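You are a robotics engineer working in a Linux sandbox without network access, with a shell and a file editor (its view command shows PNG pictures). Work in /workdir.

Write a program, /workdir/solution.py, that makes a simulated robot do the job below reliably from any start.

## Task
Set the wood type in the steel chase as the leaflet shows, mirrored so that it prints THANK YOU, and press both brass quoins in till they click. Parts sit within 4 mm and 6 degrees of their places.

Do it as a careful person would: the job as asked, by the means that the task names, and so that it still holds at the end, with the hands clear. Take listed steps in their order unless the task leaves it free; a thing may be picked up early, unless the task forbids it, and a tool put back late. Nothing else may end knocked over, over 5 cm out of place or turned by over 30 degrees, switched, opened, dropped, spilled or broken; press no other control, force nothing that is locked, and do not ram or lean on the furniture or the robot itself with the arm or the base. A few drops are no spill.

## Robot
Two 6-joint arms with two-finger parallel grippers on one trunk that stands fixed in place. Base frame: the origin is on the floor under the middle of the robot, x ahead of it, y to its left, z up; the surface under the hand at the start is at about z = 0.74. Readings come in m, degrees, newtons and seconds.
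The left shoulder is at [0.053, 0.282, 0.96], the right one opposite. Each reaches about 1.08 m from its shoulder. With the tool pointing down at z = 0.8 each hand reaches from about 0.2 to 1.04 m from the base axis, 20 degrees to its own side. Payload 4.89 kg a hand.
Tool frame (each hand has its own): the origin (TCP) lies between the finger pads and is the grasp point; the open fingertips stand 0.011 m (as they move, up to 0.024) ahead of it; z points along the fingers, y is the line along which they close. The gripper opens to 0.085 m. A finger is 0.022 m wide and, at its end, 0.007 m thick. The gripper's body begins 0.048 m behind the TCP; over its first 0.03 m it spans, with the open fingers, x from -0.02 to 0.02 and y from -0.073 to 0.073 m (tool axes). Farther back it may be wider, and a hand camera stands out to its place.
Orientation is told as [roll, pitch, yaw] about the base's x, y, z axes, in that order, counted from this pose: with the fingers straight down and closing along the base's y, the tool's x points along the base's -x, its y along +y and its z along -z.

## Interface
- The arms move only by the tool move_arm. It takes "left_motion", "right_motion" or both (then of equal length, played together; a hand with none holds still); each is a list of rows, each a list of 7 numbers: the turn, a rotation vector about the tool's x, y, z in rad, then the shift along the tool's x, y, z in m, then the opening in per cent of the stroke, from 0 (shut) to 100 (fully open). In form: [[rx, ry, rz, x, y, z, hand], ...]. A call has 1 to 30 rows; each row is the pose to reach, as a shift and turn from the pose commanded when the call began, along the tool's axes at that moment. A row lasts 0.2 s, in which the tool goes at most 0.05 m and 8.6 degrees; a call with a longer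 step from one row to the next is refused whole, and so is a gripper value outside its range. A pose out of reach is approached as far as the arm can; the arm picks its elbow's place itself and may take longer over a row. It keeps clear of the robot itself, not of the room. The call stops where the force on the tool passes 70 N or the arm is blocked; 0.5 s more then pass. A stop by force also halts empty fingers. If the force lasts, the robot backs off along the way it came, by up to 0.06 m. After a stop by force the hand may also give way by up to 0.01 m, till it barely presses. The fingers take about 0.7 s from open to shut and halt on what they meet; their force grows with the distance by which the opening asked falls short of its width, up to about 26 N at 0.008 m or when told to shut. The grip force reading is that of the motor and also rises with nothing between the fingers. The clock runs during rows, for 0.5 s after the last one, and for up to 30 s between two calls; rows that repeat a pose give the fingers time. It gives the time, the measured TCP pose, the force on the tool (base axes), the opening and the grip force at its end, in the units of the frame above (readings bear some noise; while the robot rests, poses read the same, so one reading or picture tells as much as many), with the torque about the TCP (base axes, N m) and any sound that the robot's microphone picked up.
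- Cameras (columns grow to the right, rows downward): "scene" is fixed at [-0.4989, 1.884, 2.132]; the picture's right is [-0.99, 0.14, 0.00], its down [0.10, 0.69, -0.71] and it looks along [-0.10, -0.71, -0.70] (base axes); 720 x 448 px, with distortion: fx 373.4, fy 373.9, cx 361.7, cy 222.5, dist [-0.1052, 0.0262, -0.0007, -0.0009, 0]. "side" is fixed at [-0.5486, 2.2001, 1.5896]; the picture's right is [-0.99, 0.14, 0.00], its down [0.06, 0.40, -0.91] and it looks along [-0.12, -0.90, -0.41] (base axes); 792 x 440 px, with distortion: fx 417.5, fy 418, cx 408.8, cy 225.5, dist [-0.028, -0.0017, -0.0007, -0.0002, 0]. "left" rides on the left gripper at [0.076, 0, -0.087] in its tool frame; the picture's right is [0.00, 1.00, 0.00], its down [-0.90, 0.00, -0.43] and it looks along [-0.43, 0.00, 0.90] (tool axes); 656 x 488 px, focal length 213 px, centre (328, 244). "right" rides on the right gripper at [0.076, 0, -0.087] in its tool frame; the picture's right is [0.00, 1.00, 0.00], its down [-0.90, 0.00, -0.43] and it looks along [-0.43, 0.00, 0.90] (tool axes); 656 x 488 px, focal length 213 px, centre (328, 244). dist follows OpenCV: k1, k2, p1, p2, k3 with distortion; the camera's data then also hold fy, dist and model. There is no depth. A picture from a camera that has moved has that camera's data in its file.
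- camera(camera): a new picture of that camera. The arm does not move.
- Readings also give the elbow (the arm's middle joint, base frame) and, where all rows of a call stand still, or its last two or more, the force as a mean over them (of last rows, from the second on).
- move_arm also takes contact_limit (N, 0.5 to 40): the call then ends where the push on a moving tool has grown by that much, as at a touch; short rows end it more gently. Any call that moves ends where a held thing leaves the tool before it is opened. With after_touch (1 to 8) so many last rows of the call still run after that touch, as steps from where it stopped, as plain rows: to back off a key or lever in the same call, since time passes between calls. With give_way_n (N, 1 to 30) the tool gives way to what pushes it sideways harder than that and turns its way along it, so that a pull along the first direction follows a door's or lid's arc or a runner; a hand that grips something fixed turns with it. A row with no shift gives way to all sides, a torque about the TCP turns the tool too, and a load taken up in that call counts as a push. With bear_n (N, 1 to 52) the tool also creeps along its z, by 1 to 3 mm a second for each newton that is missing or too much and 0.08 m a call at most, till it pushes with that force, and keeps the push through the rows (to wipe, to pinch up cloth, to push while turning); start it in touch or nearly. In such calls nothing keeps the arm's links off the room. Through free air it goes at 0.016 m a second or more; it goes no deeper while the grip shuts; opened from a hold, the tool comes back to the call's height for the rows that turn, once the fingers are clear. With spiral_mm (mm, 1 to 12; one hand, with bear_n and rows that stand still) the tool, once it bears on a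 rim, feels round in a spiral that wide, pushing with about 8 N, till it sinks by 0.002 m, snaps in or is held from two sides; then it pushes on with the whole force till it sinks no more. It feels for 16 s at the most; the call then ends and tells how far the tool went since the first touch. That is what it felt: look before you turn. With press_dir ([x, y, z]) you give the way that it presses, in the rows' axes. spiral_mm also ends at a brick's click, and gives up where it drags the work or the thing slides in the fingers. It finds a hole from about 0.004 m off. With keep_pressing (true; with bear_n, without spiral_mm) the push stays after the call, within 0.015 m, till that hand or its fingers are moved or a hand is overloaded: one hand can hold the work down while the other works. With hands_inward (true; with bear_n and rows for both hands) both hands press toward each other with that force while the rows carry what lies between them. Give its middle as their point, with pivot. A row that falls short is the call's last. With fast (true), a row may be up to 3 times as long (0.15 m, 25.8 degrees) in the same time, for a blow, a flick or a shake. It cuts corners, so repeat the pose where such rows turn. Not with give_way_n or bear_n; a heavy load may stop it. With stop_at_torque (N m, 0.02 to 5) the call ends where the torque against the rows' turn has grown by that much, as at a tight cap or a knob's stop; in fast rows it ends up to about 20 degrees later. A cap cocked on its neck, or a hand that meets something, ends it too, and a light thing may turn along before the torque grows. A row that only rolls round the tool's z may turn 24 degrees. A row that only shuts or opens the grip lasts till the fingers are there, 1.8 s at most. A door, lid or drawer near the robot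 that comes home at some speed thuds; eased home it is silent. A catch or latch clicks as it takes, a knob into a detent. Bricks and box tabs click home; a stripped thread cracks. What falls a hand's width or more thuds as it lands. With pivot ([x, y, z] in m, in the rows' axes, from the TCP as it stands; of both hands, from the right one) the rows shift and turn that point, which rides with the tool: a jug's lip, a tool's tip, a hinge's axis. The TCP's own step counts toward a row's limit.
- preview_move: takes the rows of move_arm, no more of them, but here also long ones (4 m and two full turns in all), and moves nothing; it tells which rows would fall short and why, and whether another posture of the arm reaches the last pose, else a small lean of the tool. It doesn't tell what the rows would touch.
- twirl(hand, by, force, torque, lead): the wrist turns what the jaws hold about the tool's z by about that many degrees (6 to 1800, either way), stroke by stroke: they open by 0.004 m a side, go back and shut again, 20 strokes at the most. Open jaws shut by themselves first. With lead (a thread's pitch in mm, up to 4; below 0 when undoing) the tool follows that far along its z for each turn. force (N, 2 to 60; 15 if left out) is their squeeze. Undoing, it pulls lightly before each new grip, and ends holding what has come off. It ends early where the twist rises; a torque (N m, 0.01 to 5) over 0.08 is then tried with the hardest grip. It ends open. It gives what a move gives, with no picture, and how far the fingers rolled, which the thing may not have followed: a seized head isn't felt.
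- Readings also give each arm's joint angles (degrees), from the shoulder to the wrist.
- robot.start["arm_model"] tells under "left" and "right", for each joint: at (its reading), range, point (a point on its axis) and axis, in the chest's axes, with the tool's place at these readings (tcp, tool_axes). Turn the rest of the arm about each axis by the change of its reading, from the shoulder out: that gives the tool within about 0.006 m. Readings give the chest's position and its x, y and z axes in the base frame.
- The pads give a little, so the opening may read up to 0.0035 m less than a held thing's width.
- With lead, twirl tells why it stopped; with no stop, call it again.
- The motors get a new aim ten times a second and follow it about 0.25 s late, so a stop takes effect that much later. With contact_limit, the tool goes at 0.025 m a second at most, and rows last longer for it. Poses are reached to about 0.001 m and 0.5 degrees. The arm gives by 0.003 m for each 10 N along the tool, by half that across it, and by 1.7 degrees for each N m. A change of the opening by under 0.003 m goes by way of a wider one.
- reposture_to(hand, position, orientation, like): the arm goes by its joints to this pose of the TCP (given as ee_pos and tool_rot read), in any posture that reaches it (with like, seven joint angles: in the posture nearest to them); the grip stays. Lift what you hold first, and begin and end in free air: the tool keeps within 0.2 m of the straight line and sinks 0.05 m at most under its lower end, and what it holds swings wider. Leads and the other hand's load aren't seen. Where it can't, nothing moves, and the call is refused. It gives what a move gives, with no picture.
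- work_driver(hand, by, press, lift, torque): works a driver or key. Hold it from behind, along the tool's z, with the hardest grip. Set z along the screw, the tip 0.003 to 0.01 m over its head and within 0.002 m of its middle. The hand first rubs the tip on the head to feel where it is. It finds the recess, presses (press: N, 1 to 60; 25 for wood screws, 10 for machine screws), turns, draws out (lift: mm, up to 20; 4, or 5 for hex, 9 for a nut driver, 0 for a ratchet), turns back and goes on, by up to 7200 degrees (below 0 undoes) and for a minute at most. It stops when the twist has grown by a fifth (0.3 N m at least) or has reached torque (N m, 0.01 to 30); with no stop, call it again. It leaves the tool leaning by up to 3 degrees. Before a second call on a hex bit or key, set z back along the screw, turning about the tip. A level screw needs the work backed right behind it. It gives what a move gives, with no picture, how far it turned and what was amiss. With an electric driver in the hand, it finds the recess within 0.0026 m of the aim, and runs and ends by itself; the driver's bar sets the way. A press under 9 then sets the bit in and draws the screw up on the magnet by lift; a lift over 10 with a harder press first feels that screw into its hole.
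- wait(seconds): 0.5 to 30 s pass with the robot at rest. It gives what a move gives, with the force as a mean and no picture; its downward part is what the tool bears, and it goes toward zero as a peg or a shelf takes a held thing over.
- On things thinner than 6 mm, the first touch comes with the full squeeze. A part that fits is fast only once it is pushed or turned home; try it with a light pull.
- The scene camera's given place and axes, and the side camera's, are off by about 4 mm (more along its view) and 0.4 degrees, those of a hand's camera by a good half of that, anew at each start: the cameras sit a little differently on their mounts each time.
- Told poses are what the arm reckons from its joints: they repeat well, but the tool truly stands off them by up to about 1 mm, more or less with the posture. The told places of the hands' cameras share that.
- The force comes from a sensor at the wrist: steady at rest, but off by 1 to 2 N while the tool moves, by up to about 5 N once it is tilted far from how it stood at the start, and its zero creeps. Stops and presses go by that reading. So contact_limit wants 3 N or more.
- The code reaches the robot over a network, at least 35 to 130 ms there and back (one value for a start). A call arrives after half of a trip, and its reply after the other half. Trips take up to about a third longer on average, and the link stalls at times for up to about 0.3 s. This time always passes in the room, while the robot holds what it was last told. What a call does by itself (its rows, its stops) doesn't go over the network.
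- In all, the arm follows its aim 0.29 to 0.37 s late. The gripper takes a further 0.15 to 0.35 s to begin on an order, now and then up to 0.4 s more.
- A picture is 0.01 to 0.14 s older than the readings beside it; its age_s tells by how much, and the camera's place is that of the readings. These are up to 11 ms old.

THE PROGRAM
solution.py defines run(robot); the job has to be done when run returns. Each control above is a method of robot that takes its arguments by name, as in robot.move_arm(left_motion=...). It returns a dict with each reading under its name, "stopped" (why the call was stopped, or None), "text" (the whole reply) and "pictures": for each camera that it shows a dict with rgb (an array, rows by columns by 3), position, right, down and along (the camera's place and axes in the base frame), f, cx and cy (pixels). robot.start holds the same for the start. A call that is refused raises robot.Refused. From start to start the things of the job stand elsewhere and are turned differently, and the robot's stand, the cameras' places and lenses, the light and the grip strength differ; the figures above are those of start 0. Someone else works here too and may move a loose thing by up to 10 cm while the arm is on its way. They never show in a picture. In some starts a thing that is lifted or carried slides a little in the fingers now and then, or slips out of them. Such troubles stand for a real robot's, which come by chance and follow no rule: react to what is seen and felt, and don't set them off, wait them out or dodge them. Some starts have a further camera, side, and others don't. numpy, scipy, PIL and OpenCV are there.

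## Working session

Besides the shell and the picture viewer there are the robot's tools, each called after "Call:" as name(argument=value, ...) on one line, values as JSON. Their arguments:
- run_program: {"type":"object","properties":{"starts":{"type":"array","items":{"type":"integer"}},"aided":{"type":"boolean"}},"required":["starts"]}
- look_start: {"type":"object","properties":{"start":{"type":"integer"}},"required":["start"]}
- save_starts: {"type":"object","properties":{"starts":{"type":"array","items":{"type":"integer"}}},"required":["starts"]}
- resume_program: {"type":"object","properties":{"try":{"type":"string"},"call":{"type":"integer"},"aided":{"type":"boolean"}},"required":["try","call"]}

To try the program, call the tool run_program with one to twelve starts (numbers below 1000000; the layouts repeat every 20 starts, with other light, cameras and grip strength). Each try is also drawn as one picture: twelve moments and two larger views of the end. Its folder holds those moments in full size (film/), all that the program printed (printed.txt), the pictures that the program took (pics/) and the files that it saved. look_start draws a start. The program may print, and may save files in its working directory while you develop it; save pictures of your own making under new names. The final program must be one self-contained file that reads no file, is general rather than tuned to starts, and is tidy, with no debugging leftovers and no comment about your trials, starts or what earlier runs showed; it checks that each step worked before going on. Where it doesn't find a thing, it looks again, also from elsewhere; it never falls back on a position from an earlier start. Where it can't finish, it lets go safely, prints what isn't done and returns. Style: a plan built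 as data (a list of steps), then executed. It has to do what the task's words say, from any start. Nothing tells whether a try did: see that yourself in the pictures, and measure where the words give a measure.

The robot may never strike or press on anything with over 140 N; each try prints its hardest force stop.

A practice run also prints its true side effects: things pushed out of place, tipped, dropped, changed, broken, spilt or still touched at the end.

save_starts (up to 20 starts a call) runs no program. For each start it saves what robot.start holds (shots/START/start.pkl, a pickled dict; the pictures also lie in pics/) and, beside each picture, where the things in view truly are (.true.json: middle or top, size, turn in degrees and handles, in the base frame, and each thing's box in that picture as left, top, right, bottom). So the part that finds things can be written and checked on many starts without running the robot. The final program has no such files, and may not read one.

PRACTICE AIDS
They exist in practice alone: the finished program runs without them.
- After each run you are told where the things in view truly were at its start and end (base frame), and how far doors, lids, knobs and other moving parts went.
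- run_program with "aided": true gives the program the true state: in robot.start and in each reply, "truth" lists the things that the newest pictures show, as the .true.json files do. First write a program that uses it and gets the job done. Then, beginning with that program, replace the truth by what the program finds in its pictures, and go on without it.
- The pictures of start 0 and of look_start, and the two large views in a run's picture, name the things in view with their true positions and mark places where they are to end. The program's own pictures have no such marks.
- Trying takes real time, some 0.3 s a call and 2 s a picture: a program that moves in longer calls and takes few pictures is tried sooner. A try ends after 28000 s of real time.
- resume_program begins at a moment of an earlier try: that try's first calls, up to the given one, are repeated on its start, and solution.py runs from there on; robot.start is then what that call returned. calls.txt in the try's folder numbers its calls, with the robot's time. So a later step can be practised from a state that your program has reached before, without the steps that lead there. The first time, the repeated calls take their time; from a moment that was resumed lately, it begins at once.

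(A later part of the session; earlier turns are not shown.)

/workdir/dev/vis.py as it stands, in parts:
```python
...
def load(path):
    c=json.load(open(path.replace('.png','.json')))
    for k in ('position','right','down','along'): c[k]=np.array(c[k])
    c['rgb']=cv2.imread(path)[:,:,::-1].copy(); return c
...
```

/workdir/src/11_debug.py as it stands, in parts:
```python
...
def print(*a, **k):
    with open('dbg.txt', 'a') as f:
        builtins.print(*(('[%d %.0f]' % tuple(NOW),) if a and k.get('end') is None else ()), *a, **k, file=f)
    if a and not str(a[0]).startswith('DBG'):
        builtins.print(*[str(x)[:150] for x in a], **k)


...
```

Call:
run_program(starts=[100,101,102,103,104,105,106,107,108,109,110,111])

```text
start 100: the program ran to its end; ended at 694 s after 641 calls; force stops 0; side effects: none; picture: runs/027_start100/film.png
truly, at the start (base frame, m): spacing bar middle [0.704, -0.001, 0.758], turned 103.0 degrees; letter t block middle [0.62, -0.225, 0.761], turned -5.0 degrees; letter h block middle [0.434, -0.056, 0.752], turned 8.0 degrees; letter a block middle [0.526, 0.249, 0.761], turned 50.0 degrees; letter n block middle [0.574, -0.183, 0.761], turned -50.0 degrees; letter k block middle [0.41, -0.152, 0.752], turned -115.0 degrees; flower type block middle [0.341, 0.019, 0.752], turned 91.0 degrees; letter y block middle [0.635, 0.068, 0.761], turned 115.0 degrees; letter o block middle [0.673, 0.247, 0.761], turned 122.0 degrees; letter u block middle [0.719, 0.118, 0.761], turned 124.0 degrees; flower type block middle [0.398, -0.357, 0.752], turned 83.0 degrees; brass quoin middle [0.54, 0.084, 0.759], turned 92.0 degrees; brass quoin middle [0.565, -0.334, 0.759], turned 76.0 degrees; letter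 l block middle [0.579, 0.175, 0.761], turned -85.0 degrees; steel chase middle [0.539, -0.05, 0.756], turned -90.0 degrees; letter e block middle [0.659, -0.275, 0.761], turned 86.0 degrees
truly, at the end (base frame, m): spacing bar middle [0.539, -0.05, 0.763], turned -90.0 degrees; letter t block middle [0.565, -0.108, 0.766], turned -90.0 degrees; letter h block middle [0.566, -0.084, 0.766], turned -90.0 degrees; letter a block middle [0.565, -0.058, 0.766], turned -90.0 degrees; letter n block middle [0.565, -0.033, 0.766], turned -90.0 degrees; letter k block middle [0.565, -0.009, 0.766], turned -90.0 degrees; flower type block middle [0.513, -0.009, 0.766], turned 90.0 degrees; letter y block middle [0.512, -0.085, 0.766], turned -90.0 degrees; letter o block middle [0.513, -0.057, 0.766], turned 91.0 degrees; letter u block middle [0.513, -0.031, 0.766], turned -89.0 degrees; flower type block middle [0.513, -0.108, 0.766], turned 90.0 degrees; brass quoin middle [0.513, 0.011, 0.765], turned 91.0 degrees; brass quoin middle [0.566, 0.011, 0.765], turned 90.0 degrees; letter l block middle [0.579, 0.175, 0.761], turned -85.0 degrees; letter e block middle [0.659, -0.275, 0.761], turned 86.0 degrees
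Setback at 'put in the near quoin': the part slipped out of the fingers
THANK YOU is set and both quoins have clicked.

start 101: the program ran to its end; ended at 790 s after 663 calls; force stops 0; side effects: none; picture: runs/027_start101/film.png
truly, at the start (base frame, m): spacing bar middle [0.703, -0.055, 0.758], turned -99.0 degrees; letter t block middle [0.479, -0.196, 0.761], turned 139.0 degrees; letter h block middle [0.487, -0.315, 0.756], turned 52.0 degrees; letter a block middle [0.489, 0.151, 0.761], turned -133.0 degrees; letter n block middle [0.542, 0.15, 0.761], turned 15.0 degrees; letter k block middle [0.635, -0.06, 0.761], turned 148.0 degrees; flower type block middle [0.432, -0.126, 0.756], turned -112.0 degrees; letter y block middle [0.426, 0.179, 0.752], turned -88.0 degrees; letter o block middle [0.605, 0.297, 0.761], turned 132.0 degrees; letter u block middle [0.351, 0.006, 0.752], turned 175.0 degrees; flower type block middle [0.415, -0.076, 0.75], turned 27.0 degrees; brass quoin middle [0.554, -0.118, 0.759], turned -113.0 degrees; brass quoin middle [0.619, -0.332, 0.748], turned 66.0 degrees; letter l block middle [0.579, 0.225, 0.761], turned -85.0 degrees; letter e block middle [0.659, -0.225, 0.761], turned 86.0 degrees; steel chase middle [0.539, 0.0, 0.756], turned -90.0 degrees
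truly, at the end (base frame, m): spacing bar middle [0.539, 0.0, 0.763], turned 90.0 degrees; letter t block middle [0.566, -0.058, 0.766], turned -90.0 degrees; letter h block middle [0.566, -0.034, 0.766], turned -90.0 degrees; letter a block middle [0.566, -0.008, 0.766], turned -90.0 degrees; letter n block middle [0.566, 0.017, 0.766], turned 90.0 degrees; letter k block middle [0.566, 0.04, 0.766], turned -90.0 degrees; flower type block middle [0.513, -0.058, 0.766], turned 90.0 degrees; letter y block middle [0.513, -0.035, 0.766], turned -90.0 degrees; letter o block middle [0.513, -0.007, 0.766], turned 90.0 degrees; letter u block middle [0.513, 0.02, 0.766], turned -90.0 degrees; flower type block middle [0.513, 0.043, 0.766], turned 90.0 degrees; brass quoin middle [0.566, 0.061, 0.765], turned 90.0 degrees; brass quoin middle [0.513, 0.061, 0.765], turned -90.0 degrees; letter l block middle [0.579, 0.225, 0.761], turned -85.0 degrees; letter e block middle [0.659, -0.225, 0.761], turned 86.0 degrees
THANK YOU is set and both quoins have clicked.

start 102: the program ran to its end; ended at 721 s after 629 calls; force stops 0; side effects: none; picture: runs/027_start102/film.png
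truly, at the start (base frame, m): spacing bar middle [0.6, 0.304, 0.757], turned 19.0 degrees; letter t block middle [0.586, -0.218, 0.761], turned 130.0 degrees; letter h block middle [0.723, -0.125, 0.761], turned 104.0 degrees; letter a block middle [0.7, -0.014, 0.761], turned 90.0 degrees; letter n block middle [0.479, 0.187, 0.761], turned 98.0 degrees; letter k block middle [0.661, 0.098, 0.761], turned -28.0 degrees; flower type block middle [0.37, -0.014, 0.752], turned -72.0 degrees; letter y block middle [0.629, 0.18, 0.761], turned -9.0 degrees; letter o block middle [0.432, -0.119, 0.756], turned -101.0 degrees; letter u block middle [0.6, -0.313, 0.756], turned -9.0 degrees; flower type block middle [0.383, -0.154, 0.752], turned -136.0 degrees; brass quoin middle [0.714, 0.29, 0.759], turned 146.0 degrees; brass quoin middle [0.437, -0.307, 0.75], turned 13.0 degrees; letter l block middle [0.579, 0.225, 0.761], turned -85.0 degrees; letter e block middle [0.659, -0.225, 0.761], turned 86.0 degrees; steel chase middle [0.539, 0.0, 0.756], turned -90.0 degrees
truly, at the end (base frame, m): spacing bar middle [0.54, -0.001, 0.763], turned -90.0 degrees; letter t block middle [0.567, -0.058, 0.766], turned -90.0 degrees; letter h block middle [0.567, -0.035, 0.766], turned -90.0 degrees; letter a block middle [0.567, -0.009, 0.766], turned -90.0 degrees; letter n block middle [0.567, 0.017, 0.766], turned -90.0 degrees; letter k block middle [0.567, 0.04, 0.766], turned -90.0 degrees; flower type block middle [0.514, -0.059, 0.766], turned 91.0 degrees; letter y block middle [0.513, -0.035, 0.766], turned -90.0 degrees; letter o block middle [0.513, -0.008, 0.766], turned 90.0 degrees; letter u block middle [0.514, 0.019, 0.766], turned -90.0 degrees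; flower type block middle [0.514, 0.041, 0.766], turned -90.0 degrees; brass quoin middle [0.566, 0.06, 0.765], turned 90.0 degrees; brass quoin middle [0.513, 0.06, 0.765], turned 90.0 degrees; letter l block middle [0.579, 0.225, 0.761], turned -85.0 degrees; letter e block middle [0.659, -0.225, 0.761], turned 86.0 degrees
THANK YOU is set and both quoins have clicked.

start 103: the program ran to its end; ended at 690 s after 599 calls; force stops 0; side effects: none; picture: runs/027_start103/film.png
truly, at the start (base frame, m): spacing bar middle [0.697, 0.005, 0.758], turned -87.0 degrees; letter t block middle [0.539, -0.19, 0.761], turned -158.0 degrees; letter h block middle [0.374, -0.188, 0.752], turned -97.0 degrees; letter a block middle [0.675, 0.283, 0.761], turned -84.0 degrees; letter n block middle [0.637, 0.01, 0.761], turned 81.0 degrees; letter k block middle [0.541, 0.18, 0.761], turned 107.0 degrees; flower type block middle [0.525, -0.315, 0.756], turned 22.0 degrees; letter y block middle [0.585, 0.267, 0.761], turned -8.0 degrees; letter o block middle [0.398, -0.036, 0.752], turned 79.0 degrees; letter u block middle [0.602, -0.177, 0.761], turned -50.0 degrees; flower type block middle [0.631, 0.175, 0.761], turned -147.0 degrees; brass quoin middle [0.35, 0.032, 0.75], turned -114.0 degrees; brass quoin middle [0.651, -0.1, 0.759], turned -44.0 degrees; letter l block middle [0.579, 0.225, 0.761], turned -85.0 degrees; steel chase middle [0.539, 0.0, 0.756], turned -90.0 degrees; greeting work board middle [0.599, 0.0, 0.755], turned -90.0 degrees
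truly, at the end (base frame, m): spacing bar middle [0.54, 0.0, 0.763], turned 90.0 degrees; letter t block middle [0.566, -0.057, 0.766], turned -90.0 degrees; letter h block middle [0.566, -0.034, 0.766], turned -90.0 degrees; letter a block middle [0.566, -0.008, 0.766], turned -90.0 degrees; letter n block middle [0.566, 0.017, 0.766], turned 90.0 degrees; letter k block middle [0.566, 0.041, 0.766], turned -90.0 degrees; flower type block middle [0.513, -0.059, 0.766], turned 90.0 degrees; letter y block middle [0.512, -0.035, 0.766], turned -90.0 degrees; letter o block middle [0.513, -0.008, 0.766], turned 91.0 degrees; letter u block middle [0.513, 0.019, 0.766], turned -90.0 degrees; flower type block middle [0.513, 0.042, 0.766], turned 90.0 degrees; brass quoin middle [0.513, 0.061, 0.765], turned 90.0 degrees; brass quoin middle [0.566, 0.061, 0.765], turned 91.0 degrees; letter l block middle [0.579, 0.225, 0.761], turned -85.0 degrees; letter e block middle [0.659, -0.225, 0.761], turned 86.0 degrees
Setback at 'set the Y': the Y is not where it was
THANK YOU is set and both quoins have clicked.

start 104: the program ran to its end; ended at 758 s after 668 calls; force stops 0; side effects: none; picture: runs/027_start104/film.png
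truly, at the start (base frame, m): spacing bar middle [0.697, 0.005, 0.758], turned -87.0 degrees; letter t block middle [0.451, -0.203, 0.761], turned 3.0 degrees; letter h block middle [0.621, -0.338, 0.752], turned 41.0 degrees; letter a block middle [0.628, -0.01, 0.761], turned 95.0 degrees; letter n block middle [0.725, -0.099, 0.761], turned -96.0 degrees; letter k block middle [0.706, 0.187, 0.761], turned 177.0 degrees; flower type block middle [0.384, -0.259, 0.752], turned 36.0 degrees; letter y block middle [0.583, 0.276, 0.761], turned -142.0 degrees; letter o block middle [0.43, 0.056, 0.752], turned 12.0 degrees; letter u block middle [0.612, -0.285, 0.761], turned 0.0 degrees; flower type block middle [0.718, -0.156, 0.761], turned 49.0 degrees; brass quoin middle [0.56, -0.267, 0.759], turned -57.0 degrees; brass quoin middle [0.654, -0.175, 0.759], turned -81.0 degrees; letter l block middle [0.579, 0.225, 0.761], turned -85.0 degrees; steel chase middle [0.539, 0.0, 0.756], turned -90.0 degrees; greeting work board middle [0.599, 0.0, 0.755], turned -90.0 degrees
truly, at the end (base frame, m): spacing bar middle [0.54, 0.0, 0.763], turned 90.0 degrees; letter t block middle [0.566, -0.058, 0.766], turned -90.0 degrees; letter h block middle [0.566, -0.034, 0.766], turned -90.0 degrees; letter a block middle [0.566, -0.009, 0.766], turned -90.0 degrees; letter n block middle [0.566, 0.018, 0.766], turned -90.0 degrees; letter k block middle [0.566, 0.041, 0.766], turned -90.0 degrees; flower type block middle [0.513, -0.058, 0.766], turned 90.0 degrees; letter y block middle [0.513, -0.035, 0.766], turned -89.0 degrees; letter o block middle [0.513, -0.007, 0.766], turned 90.0 degrees; letter u block middle [0.513, 0.019, 0.766], turned -90.0 degrees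; flower type block middle [0.513, 0.042, 0.766], turned 90.0 degrees; brass quoin middle [0.566, 0.061, 0.765], turned 90.0 degrees; brass quoin middle [0.513, 0.061, 0.765], turned 91.0 degrees; letter l block middle [0.579, 0.225, 0.761], turned -85.0 degrees; letter e block middle [0.659, -0.225, 0.761], turned 86.0 degrees
THANK YOU is set and both quoins have clicked.

start 105: the program ran to its end; ended at 710 s after 610 calls; force stops 0; side effects: none; picture: runs/027_start105/film.png
truly, at the start (base frame, m): spacing bar middle [0.697, 0.005, 0.758], turned -87.0 degrees; letter t block middle [0.561, 0.117, 0.761], turned -122.0 degrees; letter h block middle [0.563, -0.179, 0.761], turned -50.0 degrees; letter a block middle [0.694, 0.145, 0.761], turned -103.0 degrees; letter n block middle [0.362, 0.038, 0.752], turned 173.0 degrees; letter k block middle [0.553, 0.281, 0.761], turned 66.0 degrees; flower type block middle [0.592, -0.121, 0.761], turned -159.0 degrees; letter y block middle [0.721, 0.204, 0.761], turned 12.0 degrees; letter o block middle [0.414, 0.222, 0.752], turned 86.0 degrees; letter u block middle [0.669, -0.102, 0.761], turned 170.0 degrees; flower type block middle [0.433, -0.3, 0.752], turned 40.0 degrees; brass quoin middle [0.379, -0.026, 0.75], turned 93.0 degrees; brass quoin middle [0.408, 0.085, 0.75], turned 58.0 degrees; letter e block middle [0.659, -0.225, 0.761], turned 86.0 degrees; letter l block middle [0.579, 0.225, 0.761], turned -85.0 degrees; greeting leaflet middle [0.881, 0.026, 0.873], turned -90.0 degrees
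truly, at the end (base frame, m): spacing bar middle [0.539, 0.0, 0.763], turned 90.0 degrees; letter t block middle [0.566, -0.058, 0.766], turned -90.0 degrees; letter h block middle [0.566, -0.034, 0.766], turned -90.0 degrees; letter a block middle [0.566, -0.008, 0.766], turned -90.0 degrees; letter n block middle [0.566, 0.018, 0.766], turned -90.0 degrees; letter k block middle [0.566, 0.041, 0.766], turned -90.0 degrees; flower type block middle [0.513, 0.042, 0.766], turned 90.0 degrees; letter y block middle [0.513, -0.035, 0.766], turned -90.0 degrees; letter o block middle [0.513, -0.007, 0.766], turned -90.0 degrees; letter u block middle [0.513, 0.02, 0.766], turned -90.0 degrees; flower type block middle [0.513, -0.058, 0.766], turned 90.0 degrees; brass quoin middle [0.513, 0.061, 0.765], turned -90.0 degrees; brass quoin middle [0.566, 0.061, 0.765], turned -90.0 degrees; letter l block middle [0.579, 0.225, 0.761], turned -85.0 degrees; letter e block middle [0.659, -0.225, 0.761], turned 86.0 degrees
THANK YOU is set and both quoins have clicked.

start 106: the program ran to its end; ended at 890 s after 796 calls; force stops 0; side effects: none; picture: runs/027_start106/film.png
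truly, at the start (base frame, m): spacing bar middle [0.505, 0.228, 0.758], turned 82.0 degrees; letter t block middle [0.391, -0.255, 0.752], turned 94.0 degrees; letter h block middle [0.475, -0.292, 0.761], turned 142.0 degrees; letter a block middle [0.418, -0.008, 0.753], turned 28.0 degrees; letter n block middle [0.368, 0.133, 0.752], turned -71.0 degrees; letter k block middle [0.696, 0.287, 0.761], turned -81.0 degrees; flower type block middle [0.625, -0.022, 0.761], turned -94.0 degrees; letter y block middle [0.721, 0.237, 0.761], turned -4.0 degrees; letter o block middle [0.659, -0.101, 0.761], turned -9.0 degrees; letter u block middle [0.388, 0.006, 0.752], turned -87.0 degrees; flower type block middle [0.523, -0.143, 0.761], turned 134.0 degrees; brass quoin middle [0.64, 0.02, 0.759], turned -179.0 degrees; brass quoin middle [0.55, -0.279, 0.759], turned -51.0 degrees; letter l block middle [0.579, 0.225, 0.761], turned -85.0 degrees; steel chase middle [0.539, 0.0, 0.756], turned -90.0 degrees; greeting work board middle [0.599, 0.0, 0.755], turned -90.0 degrees
truly, at the end (base frame, m): spacing bar middle [0.54, 0.0, 0.763], turned -90.0 degrees; letter t block middle [0.566, -0.058, 0.766], turned -90.0 degrees; letter h block middle [0.566, -0.034, 0.766], turned -90.0 degrees; letter a block middle [0.566, -0.009, 0.766], turned -90.0 degrees; letter n block middle [0.566, 0.016, 0.766], turned -90.0 degrees; letter k block middle [0.566, 0.04, 0.766], turned -90.0 degrees; flower type block middle [0.513, -0.059, 0.766], turned -90.0 degrees; letter y block middle [0.513, -0.035, 0.766], turned -90.0 degrees; letter o block middle [0.513, -0.008, 0.766], turned -90.0 degrees; letter u block middle [0.514, 0.018, 0.766], turned -89.0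 degrees; flower type block middle [0.513, 0.042, 0.766], turned 89.0 degrees; brass quoin middle [0.513, 0.061, 0.765], turned -89.0 degrees; brass quoin middle [0.566, 0.061, 0.765], turned 90.0 degrees; letter l block middle [0.579, 0.225, 0.761], turned -85.0 degrees; letter e block middle [0.659, -0.225, 0.761], turned 86.0 degrees
THANK YOU is set and both quoins have clicked.

start 107: the program ran to its end; ended at 716 s after 652 calls; force stops 0; side effects: none; picture: runs/027_start107/film.png
truly, at the start (base frame, m): spacing bar middle [0.697, -0.045, 0.758], turned -87.0 degrees; letter t block middle [0.626, -0.167, 0.761], turned -24.0 degrees; letter h block middle [0.651, -0.225, 0.761], turned 84.0 degrees; letter a block middle [0.632, 0.209, 0.761], turned -177.0 degrees; letter n block middle [0.624, 0.158, 0.761], turned -19.0 degrees; letter k block middle [0.368, 0.0, 0.752], turned -94.0 degrees; flower type block middle [0.352, -0.264, 0.752], turned -126.0 degrees; letter y block middle [0.716, 0.06, 0.761], turned 93.0 degrees; letter o block middle [0.382, -0.068, 0.752], turned 153.0 degrees; letter u block middle [0.414, -0.167, 0.752], turned 99.0 degrees; flower type block middle [0.454, -0.251, 0.761], turned -89.0 degrees; brass quoin middle [0.478, 0.059, 0.759], turned -83.0 degrees; brass quoin middle [0.719, 0.145, 0.759], turned 31.0 degrees; letter l block middle [0.579, 0.175, 0.761], turned -85.0 degrees; letter e block middle [0.659, -0.275, 0.761], turned 86.0 degrees; steel chase middle [0.539, -0.05, 0.756], turned -90.0 degrees
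truly, at the end (base frame, m): spacing bar middle [0.54, -0.05, 0.763], turned 90.0 degrees; letter t block middle [0.566, -0.108, 0.766], turned -90.0 degrees; letter h block middle [0.566, -0.084, 0.766], turned -90.0 degrees; letter a block middle [0.566, -0.059, 0.766], turned -90.0 degrees; letter n block middle [0.566, -0.033, 0.766], turned -90.0 degrees; letter k block middle [0.566, -0.01, 0.766], turned -91.0 degrees; flower type block middle [0.513, -0.109, 0.766], turned 90.0 degrees; letter y block middle [0.513, -0.085, 0.766], turned -90.0 degrees; letter o block middle [0.513, -0.057, 0.766], turned 90.0 degrees; letter u block middle [0.513, -0.031, 0.766], turned -90.0 degrees; flower type block middle [0.513, -0.008, 0.766], turned 90.0 degrees; brass quoin middle [0.566, 0.011, 0.765], turned 90.0 degrees; brass quoin middle [0.513, 0.011, 0.765], turned -90.0 degrees; letter l block middle [0.579, 0.175, 0.761], turned -85.0 degrees; letter e block middle [0.659, -0.275, 0.761], turned 86.0 degrees
Setback at 'set the A': the A is not where it was
THANK YOU is set and both quoins have clicked.

start 108: the program ran to its end; ended at 968 s after 802 calls; force stops 0; side effects: none; picture: runs/027_start108/film.png
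truly, at the start (base frame, m): spacing bar middle [0.697, 0.005, 0.758], turned -87.0 degrees; letter t block middle [0.591, -0.327, 0.751], turned -35.0 degrees; letter h block middle [0.653, -0.135, 0.761], turned 176.0 degrees; letter a block middle [0.549, -0.123, 0.761], turned 30.0 degrees; letter n block middle [0.367, -0.015, 0.752], turned -49.0 degrees; letter k block middle [0.514, 0.371, 0.752], turned -6.0 degrees; flower type block middle [0.463, -0.281, 0.761], turned 37.0 degrees; letter y block middle [0.63, 0.368, 0.752], turned -118.0 degrees; letter o block middle [0.636, 0.26, 0.761], turned -56.0 degrees; letter u block middle [0.717, 0.145, 0.761], turned -148.0 degrees; flower type block middle [0.438, -0.177, 0.757], turned -123.0 degrees; brass quoin middle [0.41, 0.053, 0.75], turned -1.0 degrees; brass quoin middle [0.699, -0.105, 0.759], turned 108.0 degrees; letter l block middle [0.579, 0.225, 0.761], turned -85.0 degrees; letter e block middle [0.659, -0.225, 0.761], turned 86.0 degrees; steel chase middle [0.539, 0.0, 0.756], turned -90.0 degrees
truly, at the end (base frame, m): spacing bar middle [0.539, 0.0, 0.763], turned 90.0 degrees; letter t block middle [0.566, -0.058, 0.766], turned -91.0 degrees; letter h block middle [0.566, -0.034, 0.766], turned -90.0 degrees; letter a block middle [0.566, -0.008, 0.766], turned -90.0 degrees; letter n block middle [0.566, 0.017, 0.766], turned 90.0 degrees; letter k block middle [0.566, 0.04, 0.766], turned -90.0 degrees; flower type block middle [0.513, -0.059, 0.766], turned 90.0 degrees; letter y block middle [0.513, -0.035, 0.766], turned -90.0 degrees; letter o block middle [0.513, -0.007, 0.766], turned 90.0 degrees; letter u block middle [0.513, 0.019, 0.766], turned -90.0 degrees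; flower type block middle [0.513, 0.042, 0.766], turned 90.0 degrees; brass quoin middle [0.566, 0.061, 0.765], turned -90.0 degrees; brass quoin middle [0.513, 0.061, 0.765], turned 90.0 degrees; letter l block middle [0.579, 0.225, 0.761], turned -85.0 degrees; letter e block middle [0.659, -0.225, 0.761], turned 86.0 degrees
Setback at 'put in the near quoin': the part slipped out of the fingers
THANK YOU is set and both quoins have clicked.

start 109: the program ran to its end; ended at 820 s after 723 calls; force stops 0; side effects: none; picture: runs/027_start109/film.png
truly, at the start (base frame, m): spacing bar middle [0.711, 0.022, 0.758], turned -96.0 degrees; letter t block middle [0.427, -0.165, 0.751], turned -168.0 degrees; letter h block middle [0.509, -0.331, 0.752], turned 71.0 degrees; letter a block middle [0.674, 0.218, 0.761], turned -114.0 degrees; letter n block middle [0.669, 0.294, 0.761], turned 74.0 degrees; letter k block middle [0.598, 0.293, 0.761], turned 41.0 degrees; flower type block middle [0.636, -0.293, 0.761], turned 94.0 degrees; letter y block middle [0.531, 0.314, 0.756], turned -74.0 degrees; letter o block middle [0.334, 0.138, 0.752], turned -4.0 degrees; letter u block middle [0.578, -0.312, 0.757], turned 56.0 degrees; flower type block middle [0.699, -0.145, 0.761], turned -18.0 degrees; brass quoin middle [0.467, 0.141, 0.759], turned -18.0 degrees; brass quoin middle [0.594, -0.137, 0.759], turned 85.0 degrees; letter l block middle [0.579, 0.225, 0.761], turned -85.0 degrees; letter e block middle [0.659, -0.225, 0.761], turned 86.0 degrees; greeting leaflet middle [0.868, -0.001, 0.873], turned -90.0 degrees
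truly, at the end (base frame, m): spacing bar middle [0.54, 0.0, 0.763], turned -90.0 degrees; letter t block middle [0.566, -0.058, 0.766], turned -90.0 degrees; letter h block middle [0.566, -0.034, 0.766], turned -90.0 degrees; letter a block middle [0.566, -0.009, 0.766], turned -90.0 degrees; letter n block middle [0.566, 0.017, 0.766], turned -90.0 degrees; letter k block middle [0.566, 0.041, 0.766], turned -90.0 degrees; flower type block middle [0.513, -0.058, 0.766], turned 90.0 degrees; letter y block middle [0.513, -0.035, 0.766], turned -90.0 degrees; letter o block middle [0.513, -0.008, 0.766], turned -90.0 degrees; letter u block middle [0.513, 0.019, 0.766], turned -90.0 degrees; flower type block middle [0.513, 0.042, 0.766], turned -90.0 degrees; brass quoin middle [0.566, 0.061, 0.765], turned -90.0 degrees; brass quoin middle [0.513, 0.061, 0.765], turned 91.0 degrees; letter l block middle [0.579, 0.225, 0.761], turned -85.0 degrees; letter e block middle [0.659, -0.225, 0.761], turned 86.0 degrees
Setback at 'lay the spacing bar': the part slipped out of the fingers
Setback at 'set the Y': the Y met something over its slot
THANK YOU is set and both quoins have clicked.

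start 110: the program ran to its end; ended at 669 s after 617 calls; force stops 0; side effects: none; picture: runs/027_start110/film.png
truly, at the start (base frame, m): spacing bar middle [0.687, -0.021, 0.758], turned 92.0 degrees; letter t block middle [0.549, -0.373, 0.761], turned 79.0 degrees; letter h block middle [0.435, -0.32, 0.757], turned -108.0 degrees; letter a block middle [0.514, 0.134, 0.761], turned -177.0 degrees; letter n block middle [0.427, 0.208, 0.752], turned -127.0 degrees; letter k block middle [0.58, 0.061, 0.761], turned -86.0 degrees; flower type block middle [0.687, -0.172, 0.761], turned -64.0 degrees; letter y block middle [0.72, 0.111, 0.761], turned 2.0 degrees; letter o block middle [0.634, -0.049, 0.761], turned 40.0 degrees; letter u block middle [0.634, -0.104, 0.761], turned 29.0 degrees; flower type block middle [0.514, -0.321, 0.761], turned 83.0 degrees; brass quoin middle [0.401, 0.043, 0.75], turned -22.0 degrees; brass quoin middle [0.428, -0.215, 0.75], turned -66.0 degrees; letter e block middle [0.659, -0.325, 0.761], turned 86.0 degrees; letter l block middle [0.579, 0.125, 0.761], turned -85.0 degrees; greeting work board middle [0.599, -0.1, 0.755], turned -90.0 degrees
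truly, at the end (base frame, m): spacing bar middle [0.54, -0.1, 0.763], turned -90.0 degrees; letter t block middle [0.566, -0.158, 0.766], turned -90.0 degrees; letter h block middle [0.566, -0.134, 0.766], turned -89.0 degrees; letter a block middle [0.566, -0.108, 0.766], turned -90.0 degrees; letter n block middle [0.566, -0.083, 0.766], turned 90.0 degrees; letter k block middle [0.566, -0.059, 0.766], turned -90.0 degrees; flower type block middle [0.514, -0.058, 0.766], turned 90.0 degrees; letter y block middle [0.513, -0.135, 0.766], turned -90.0 degrees; letter o block middle [0.513, -0.107, 0.766], turned -90.0 degrees; letter u block middle [0.513, -0.081, 0.766], turned -90.0 degrees; flower type block middle [0.513, -0.159, 0.766], turned -90.0 degrees; brass quoin middle [0.566, -0.039, 0.765], turned -89.0 degrees; brass quoin middle [0.513, -0.039, 0.765], turned 90.0 degrees; letter l block middle [0.579, 0.125, 0.761], turned -85.0 degrees; letter e block middle [0.659, -0.325, 0.761], turned 86.0 degrees
THANK YOU is set and both quoins have clicked.

start 111: the program ran to its end; ended at 738 s after 665 calls; force stops 0; side effects: none; picture: runs/027_start111/film.png
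truly, at the start (base frame, m): spacing bar middle [0.697, 0.055, 0.758], turned -87.0 degrees; letter t block middle [0.342, -0.039, 0.752], turned -89.0 degrees; letter h block middle [0.498, -0.223, 0.761], turned 177.0 degrees; letter a block middle [0.605, -0.086, 0.761], turned 10.0 degrees; letter n block middle [0.559, 0.177, 0.761], turned -52.0 degrees; letter k block middle [0.337, 0.204, 0.752], turned -179.0 degrees; flower type block middle [0.713, -0.054, 0.761], turned -111.0 degrees; letter y block middle [0.699, 0.361, 0.757], turned 5.0 degrees; letter o block middle [0.611, 0.34, 0.761], turned 106.0 degrees; letter u block middle [0.333, -0.127, 0.752], turned -73.0 degrees; flower type block middle [0.539, -0.224, 0.761], turned -27.0 degrees; brass quoin middle [0.434, 0.158, 0.75], turned -87.0 degrees; brass quoin middle [0.528, -0.135, 0.759], turned -11.0 degrees; steel chase middle [0.539, 0.05, 0.756], turned -90.0 degrees; letter l block middle [0.579, 0.275, 0.761], turned -85.0 degrees; greeting work board middle [0.599, 0.05, 0.755], turned -90.0 degrees
truly, at the end (base frame, m): spacing bar middle [0.539, 0.05, 0.763], turned 90.0 degrees; letter t block middle [0.566, -0.008, 0.766], turned -90.0 degrees; letter h block middle [0.566, 0.016, 0.766], turned -90.0 degrees; letter a block middle [0.566, 0.042, 0.766], turned -90.0 degrees; letter n block middle [0.566, 0.067, 0.766], turned -90.0 degrees; letter k block middle [0.566, 0.091, 0.766], turned -90.0 degrees; flower type block middle [0.513, 0.092, 0.766], turned -90.0 degrees; letter y block middle [0.513, 0.016, 0.766], turned -90.0 degrees; letter o block middle [0.512, 0.043, 0.766], turned -90.0 degrees; letter u block middle [0.513, 0.069, 0.766], turned -90.0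 degrees; flower type block middle [0.513, -0.008, 0.766], turned 90.0 degrees; brass quoin middle [0.513, 0.111, 0.765], turned 90.0 degrees; brass quoin middle [0.566, 0.111, 0.765], turned 90.0 degrees; letter l block middle [0.579, 0.275, 0.761], turned -85.0 degrees; letter e block middle [0.659, -0.175, 0.761], turned 86.0 degrees
Setback at 'set the H': something is in the way at the H
Setback at 'set the N': the N is not where it was
THANK YOU is set and both quoins have clicked.
```

```bash
cd /workdir && ls runs/027_start109 && cat > dev/ends.py <<'EOF'
import sys,glob,os,json,cv2,numpy as np
ims=[]
for d in sorted(glob.glob(f'/workdir/runs/{sys.argv[1]}_*')):
    fs=[f for f in glob.glob(d+'/pics/*.png') if 'left' in f or 'right' in f]
    fs.sort(key=lambda f:int(os.path.basename(f).split('_')[0]))
    im=cv2.imread(fs[-2]); c=im[120:260,228:428]
    c=cv2.resize(c[::-1,::-1],None,fx=2,fy=2,interpolation=cv2.INTER_CUBIC)
    cv2.putText(c,d.split('start')[-1],(4,18),0,0.6,(0,255,0),2); ims.append(c)
while len(ims)%4: ims.append(ims[0]*0)
cv2.imwrite('/workdir/dev/o.png',np.vstack([np.hstack(ims[i:i+4]) for i in range(0,len(ims),4)]))
EOF
python3 dev/ends.py 027; head -5 runs/027_start109/calls.txt; grep -v "move_arm$\|camera$\|preview_move$" runs/027_start109/calls.txt | head
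```

```text
calls.txt
film
film.png
pics
printed.txt
solution.py
1 0.1 s preview_move
2 2.0 s move_arm
3 2.1 s preview_move
4 4.2 s move_arm
5 4.2 s camera
```

View /workdir/dev/o.png

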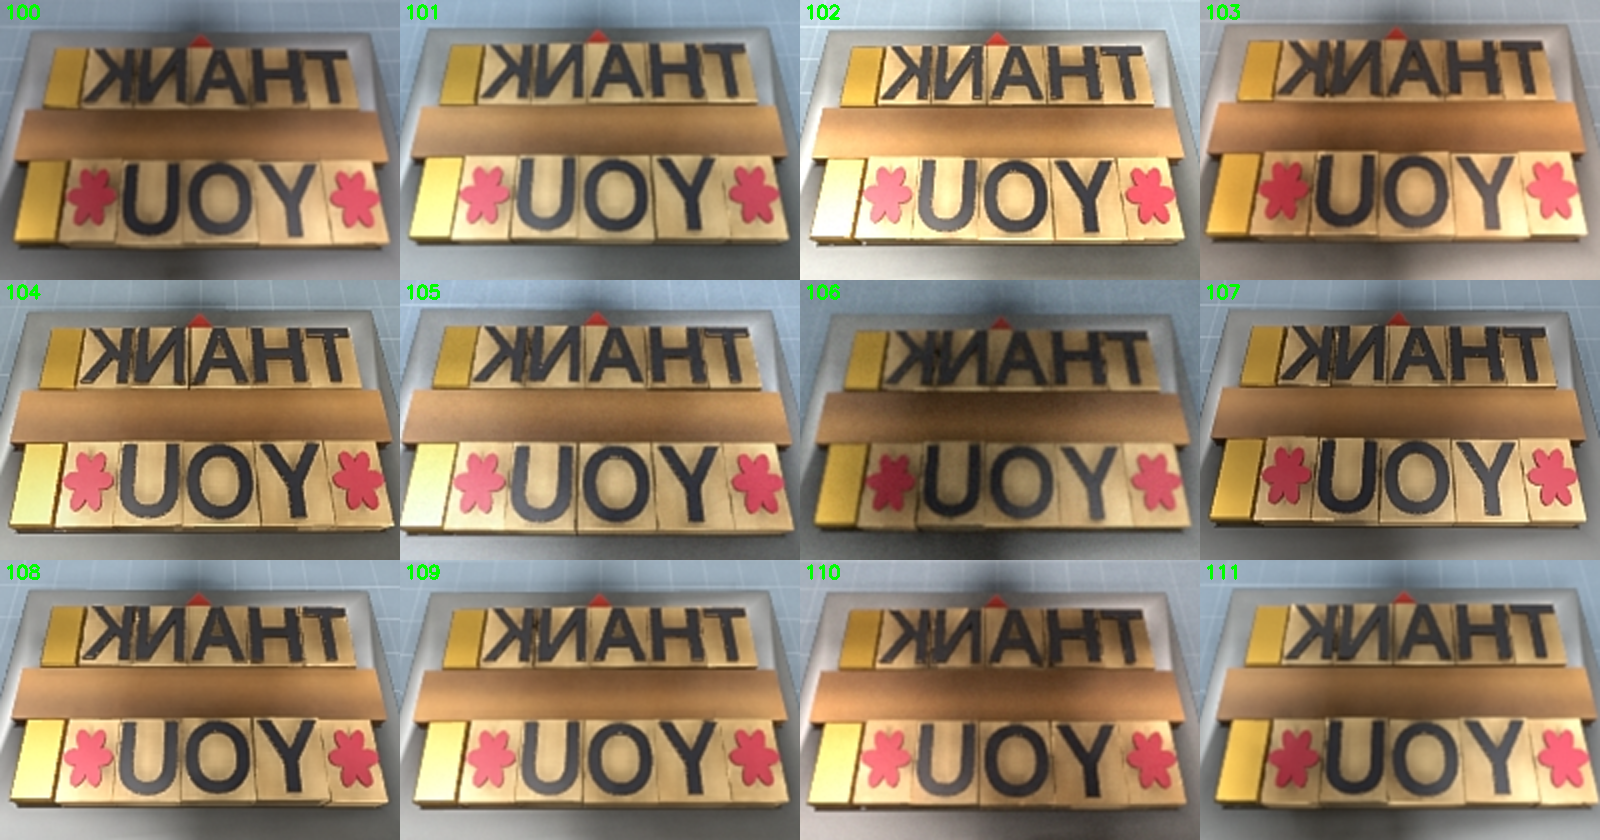

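```bash
cd /workdir && cat > dev/sheet.py <<'EOF'
import sys,glob,os,json,cv2,numpy as np
d,a,b=sys.argv[1],int(sys.argv[2]),int(sys.argv[3])
fs=[f for f in glob.glob(f'/workdir/runs/{d}/pics/*.png') if 'left' in f or 'right' in f]
n=lambda f:int(os.path.basename(f).split('_')[0])
fs.sort(key=n)
if b==0:
    for f in fs:
        j=json.load(open(f.replace('.png','.json'))); print(n(f),os.path.basename(f)[-9:-8],np.round(j['position'],2).tolist(),end='; ') if n(f)>=a else 0
    sys.exit()
ims=[]
for f in fs:
    if a<=n(f)<=b:
        c=cv2.imread(f)[70:330,178:478].copy(); cv2.putText(c,str(n(f)),(4,18),0,0.6,(0,255,0),2); ims.append(c)
while len(ims)%5: ims.append(ims[0]*0)
cv2.imwrite('/workdir/dev/o.png',np.vstack([np.hstack(ims[i:i+5]) for i in range(0,len(ims),5)]))
EOF
python3 dev/sheet.py 027_start109 380 0 | cut -c1-2500
```

```text
381 _ [0.57, 0.07, 0.91]; 390 _ [0.56, 0.07, 0.93]; 393 _ [0.56, -0.0, 0.93]; 397 _ [0.67, 0.29, 0.91]; 400 _ [0.65, 0.22, 0.92]; 411 _ [0.57, 0.1, 0.91]; 421 _ [0.56, 0.1, 0.93]; 424 _ [0.55, 0.01, 0.93]; 427 _ [0.6, 0.29, 0.91]; 430 _ [0.54, 0.24, 0.92]; 440 _ [0.57, 0.12, 0.91]; 449 _ [0.56, 0.12, 0.93]; 452 _ [0.56, 0.03, 0.93]; 458 r [0.63, -0.29, 0.91]; 461 r [0.63, -0.21, 0.92]; 471 r [0.51, 0.02, 0.91]; 479 r [0.51, 0.02, 0.93]; 483 r [0.52, -0.03, 0.93]; 488 _ [0.53, 0.32, 0.9]; 491 _ [0.49, 0.45, 0.86]; 502 _ [0.51, 0.04, 0.91]; 515 r [0.4, 0.08, 0.88]; 518 r [0.4, -0.03, 0.91]; 521 r [0.29, -0.03, 0.88]; 524 r [0.4, -0.14, 0.88]; 527 r [0.48, 0.0, 0.94]; 530 r [0.4, -0.03, 0.9]; 533 r [0.4, 0.05, 0.91]; 544 r [0.51, 0.05, 0.91]; 553 r [0.51, 0.04, 0.93]; 556 r [0.52, -0.02, 0.93]; 561 _ [0.33, 0.14, 0.9]; 564 _ [0.26, 0.15, 0.91]; 575 _ [0.51, 0.07, 0.91]; 583 _ [0.51, 0.07, 0.93]; 586 _ [0.52, -0.0, 0.93]; 591 r [0.58, -0.31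, 0.9]; 594 r [0.54, -0.43, 0.88]; 607 r [0.51, 0.1, 0.91]; 618 r [0.51, 0.1, 0.93]; 621 r [0.52, 0.01, 0.93]; 624 r [0.7, -0.14, 0.91]; 627 r [0.62, -0.12, 0.92]; 638 r [0.51, 0.12, 0.91]; 646 r [0.51, 0.12, 0.93]; 649 r [0.52, 0.03, 0.93]; 652 r [0.54, 0.06, 0.94]; 655 r [0.48, 0.0, 0.94]; 658 r [0.54, -0.06, 0.94]; 663 _ [0.5, 0.24, 0.88]; 666 _ [0.36, 0.18, 0.88]; 670 _ [0.47, 0.14, 0.91]; 673 _ [0.43, 0.04, 0.88]; 676 _ [0.47, 0.14, 0.91]; 679 _ [0.39, 0.17, 0.92]; 691 _ [0.57, 0.15, 0.91]; 699 _ [0.57, 0.14, 0.93]; 702 _ [0.56, 0.04, 0.93]; 716 r [0.6, -0.03, 0.87]; 719 r [0.48, -0.13, 0.88]; 722 r [0.59, -0.14, 0.91]; 725 r [0.58, -0.24, 0.88]; 728 r [0.69, -0.19, 0.87]; 732 r [0.59, -0.13, 0.91]; 736 r [0.6, -0.05, 0.92]; 746 r [0.51, 0.15, 0.91]; 755 r [0.51, 0.14, 0.93]; 758 r [0.52, 0.04, 0.93]; 767 r [0.54, 0.06, 0.94]; 770 r [0.48, 0.0, 0.94]; 774 r [0.54, -0.06, 0.94]; 
```

```bash
cd /workdir && python3 dev/sheet.py 027_start109 479 556
```

```text
(no output)
```

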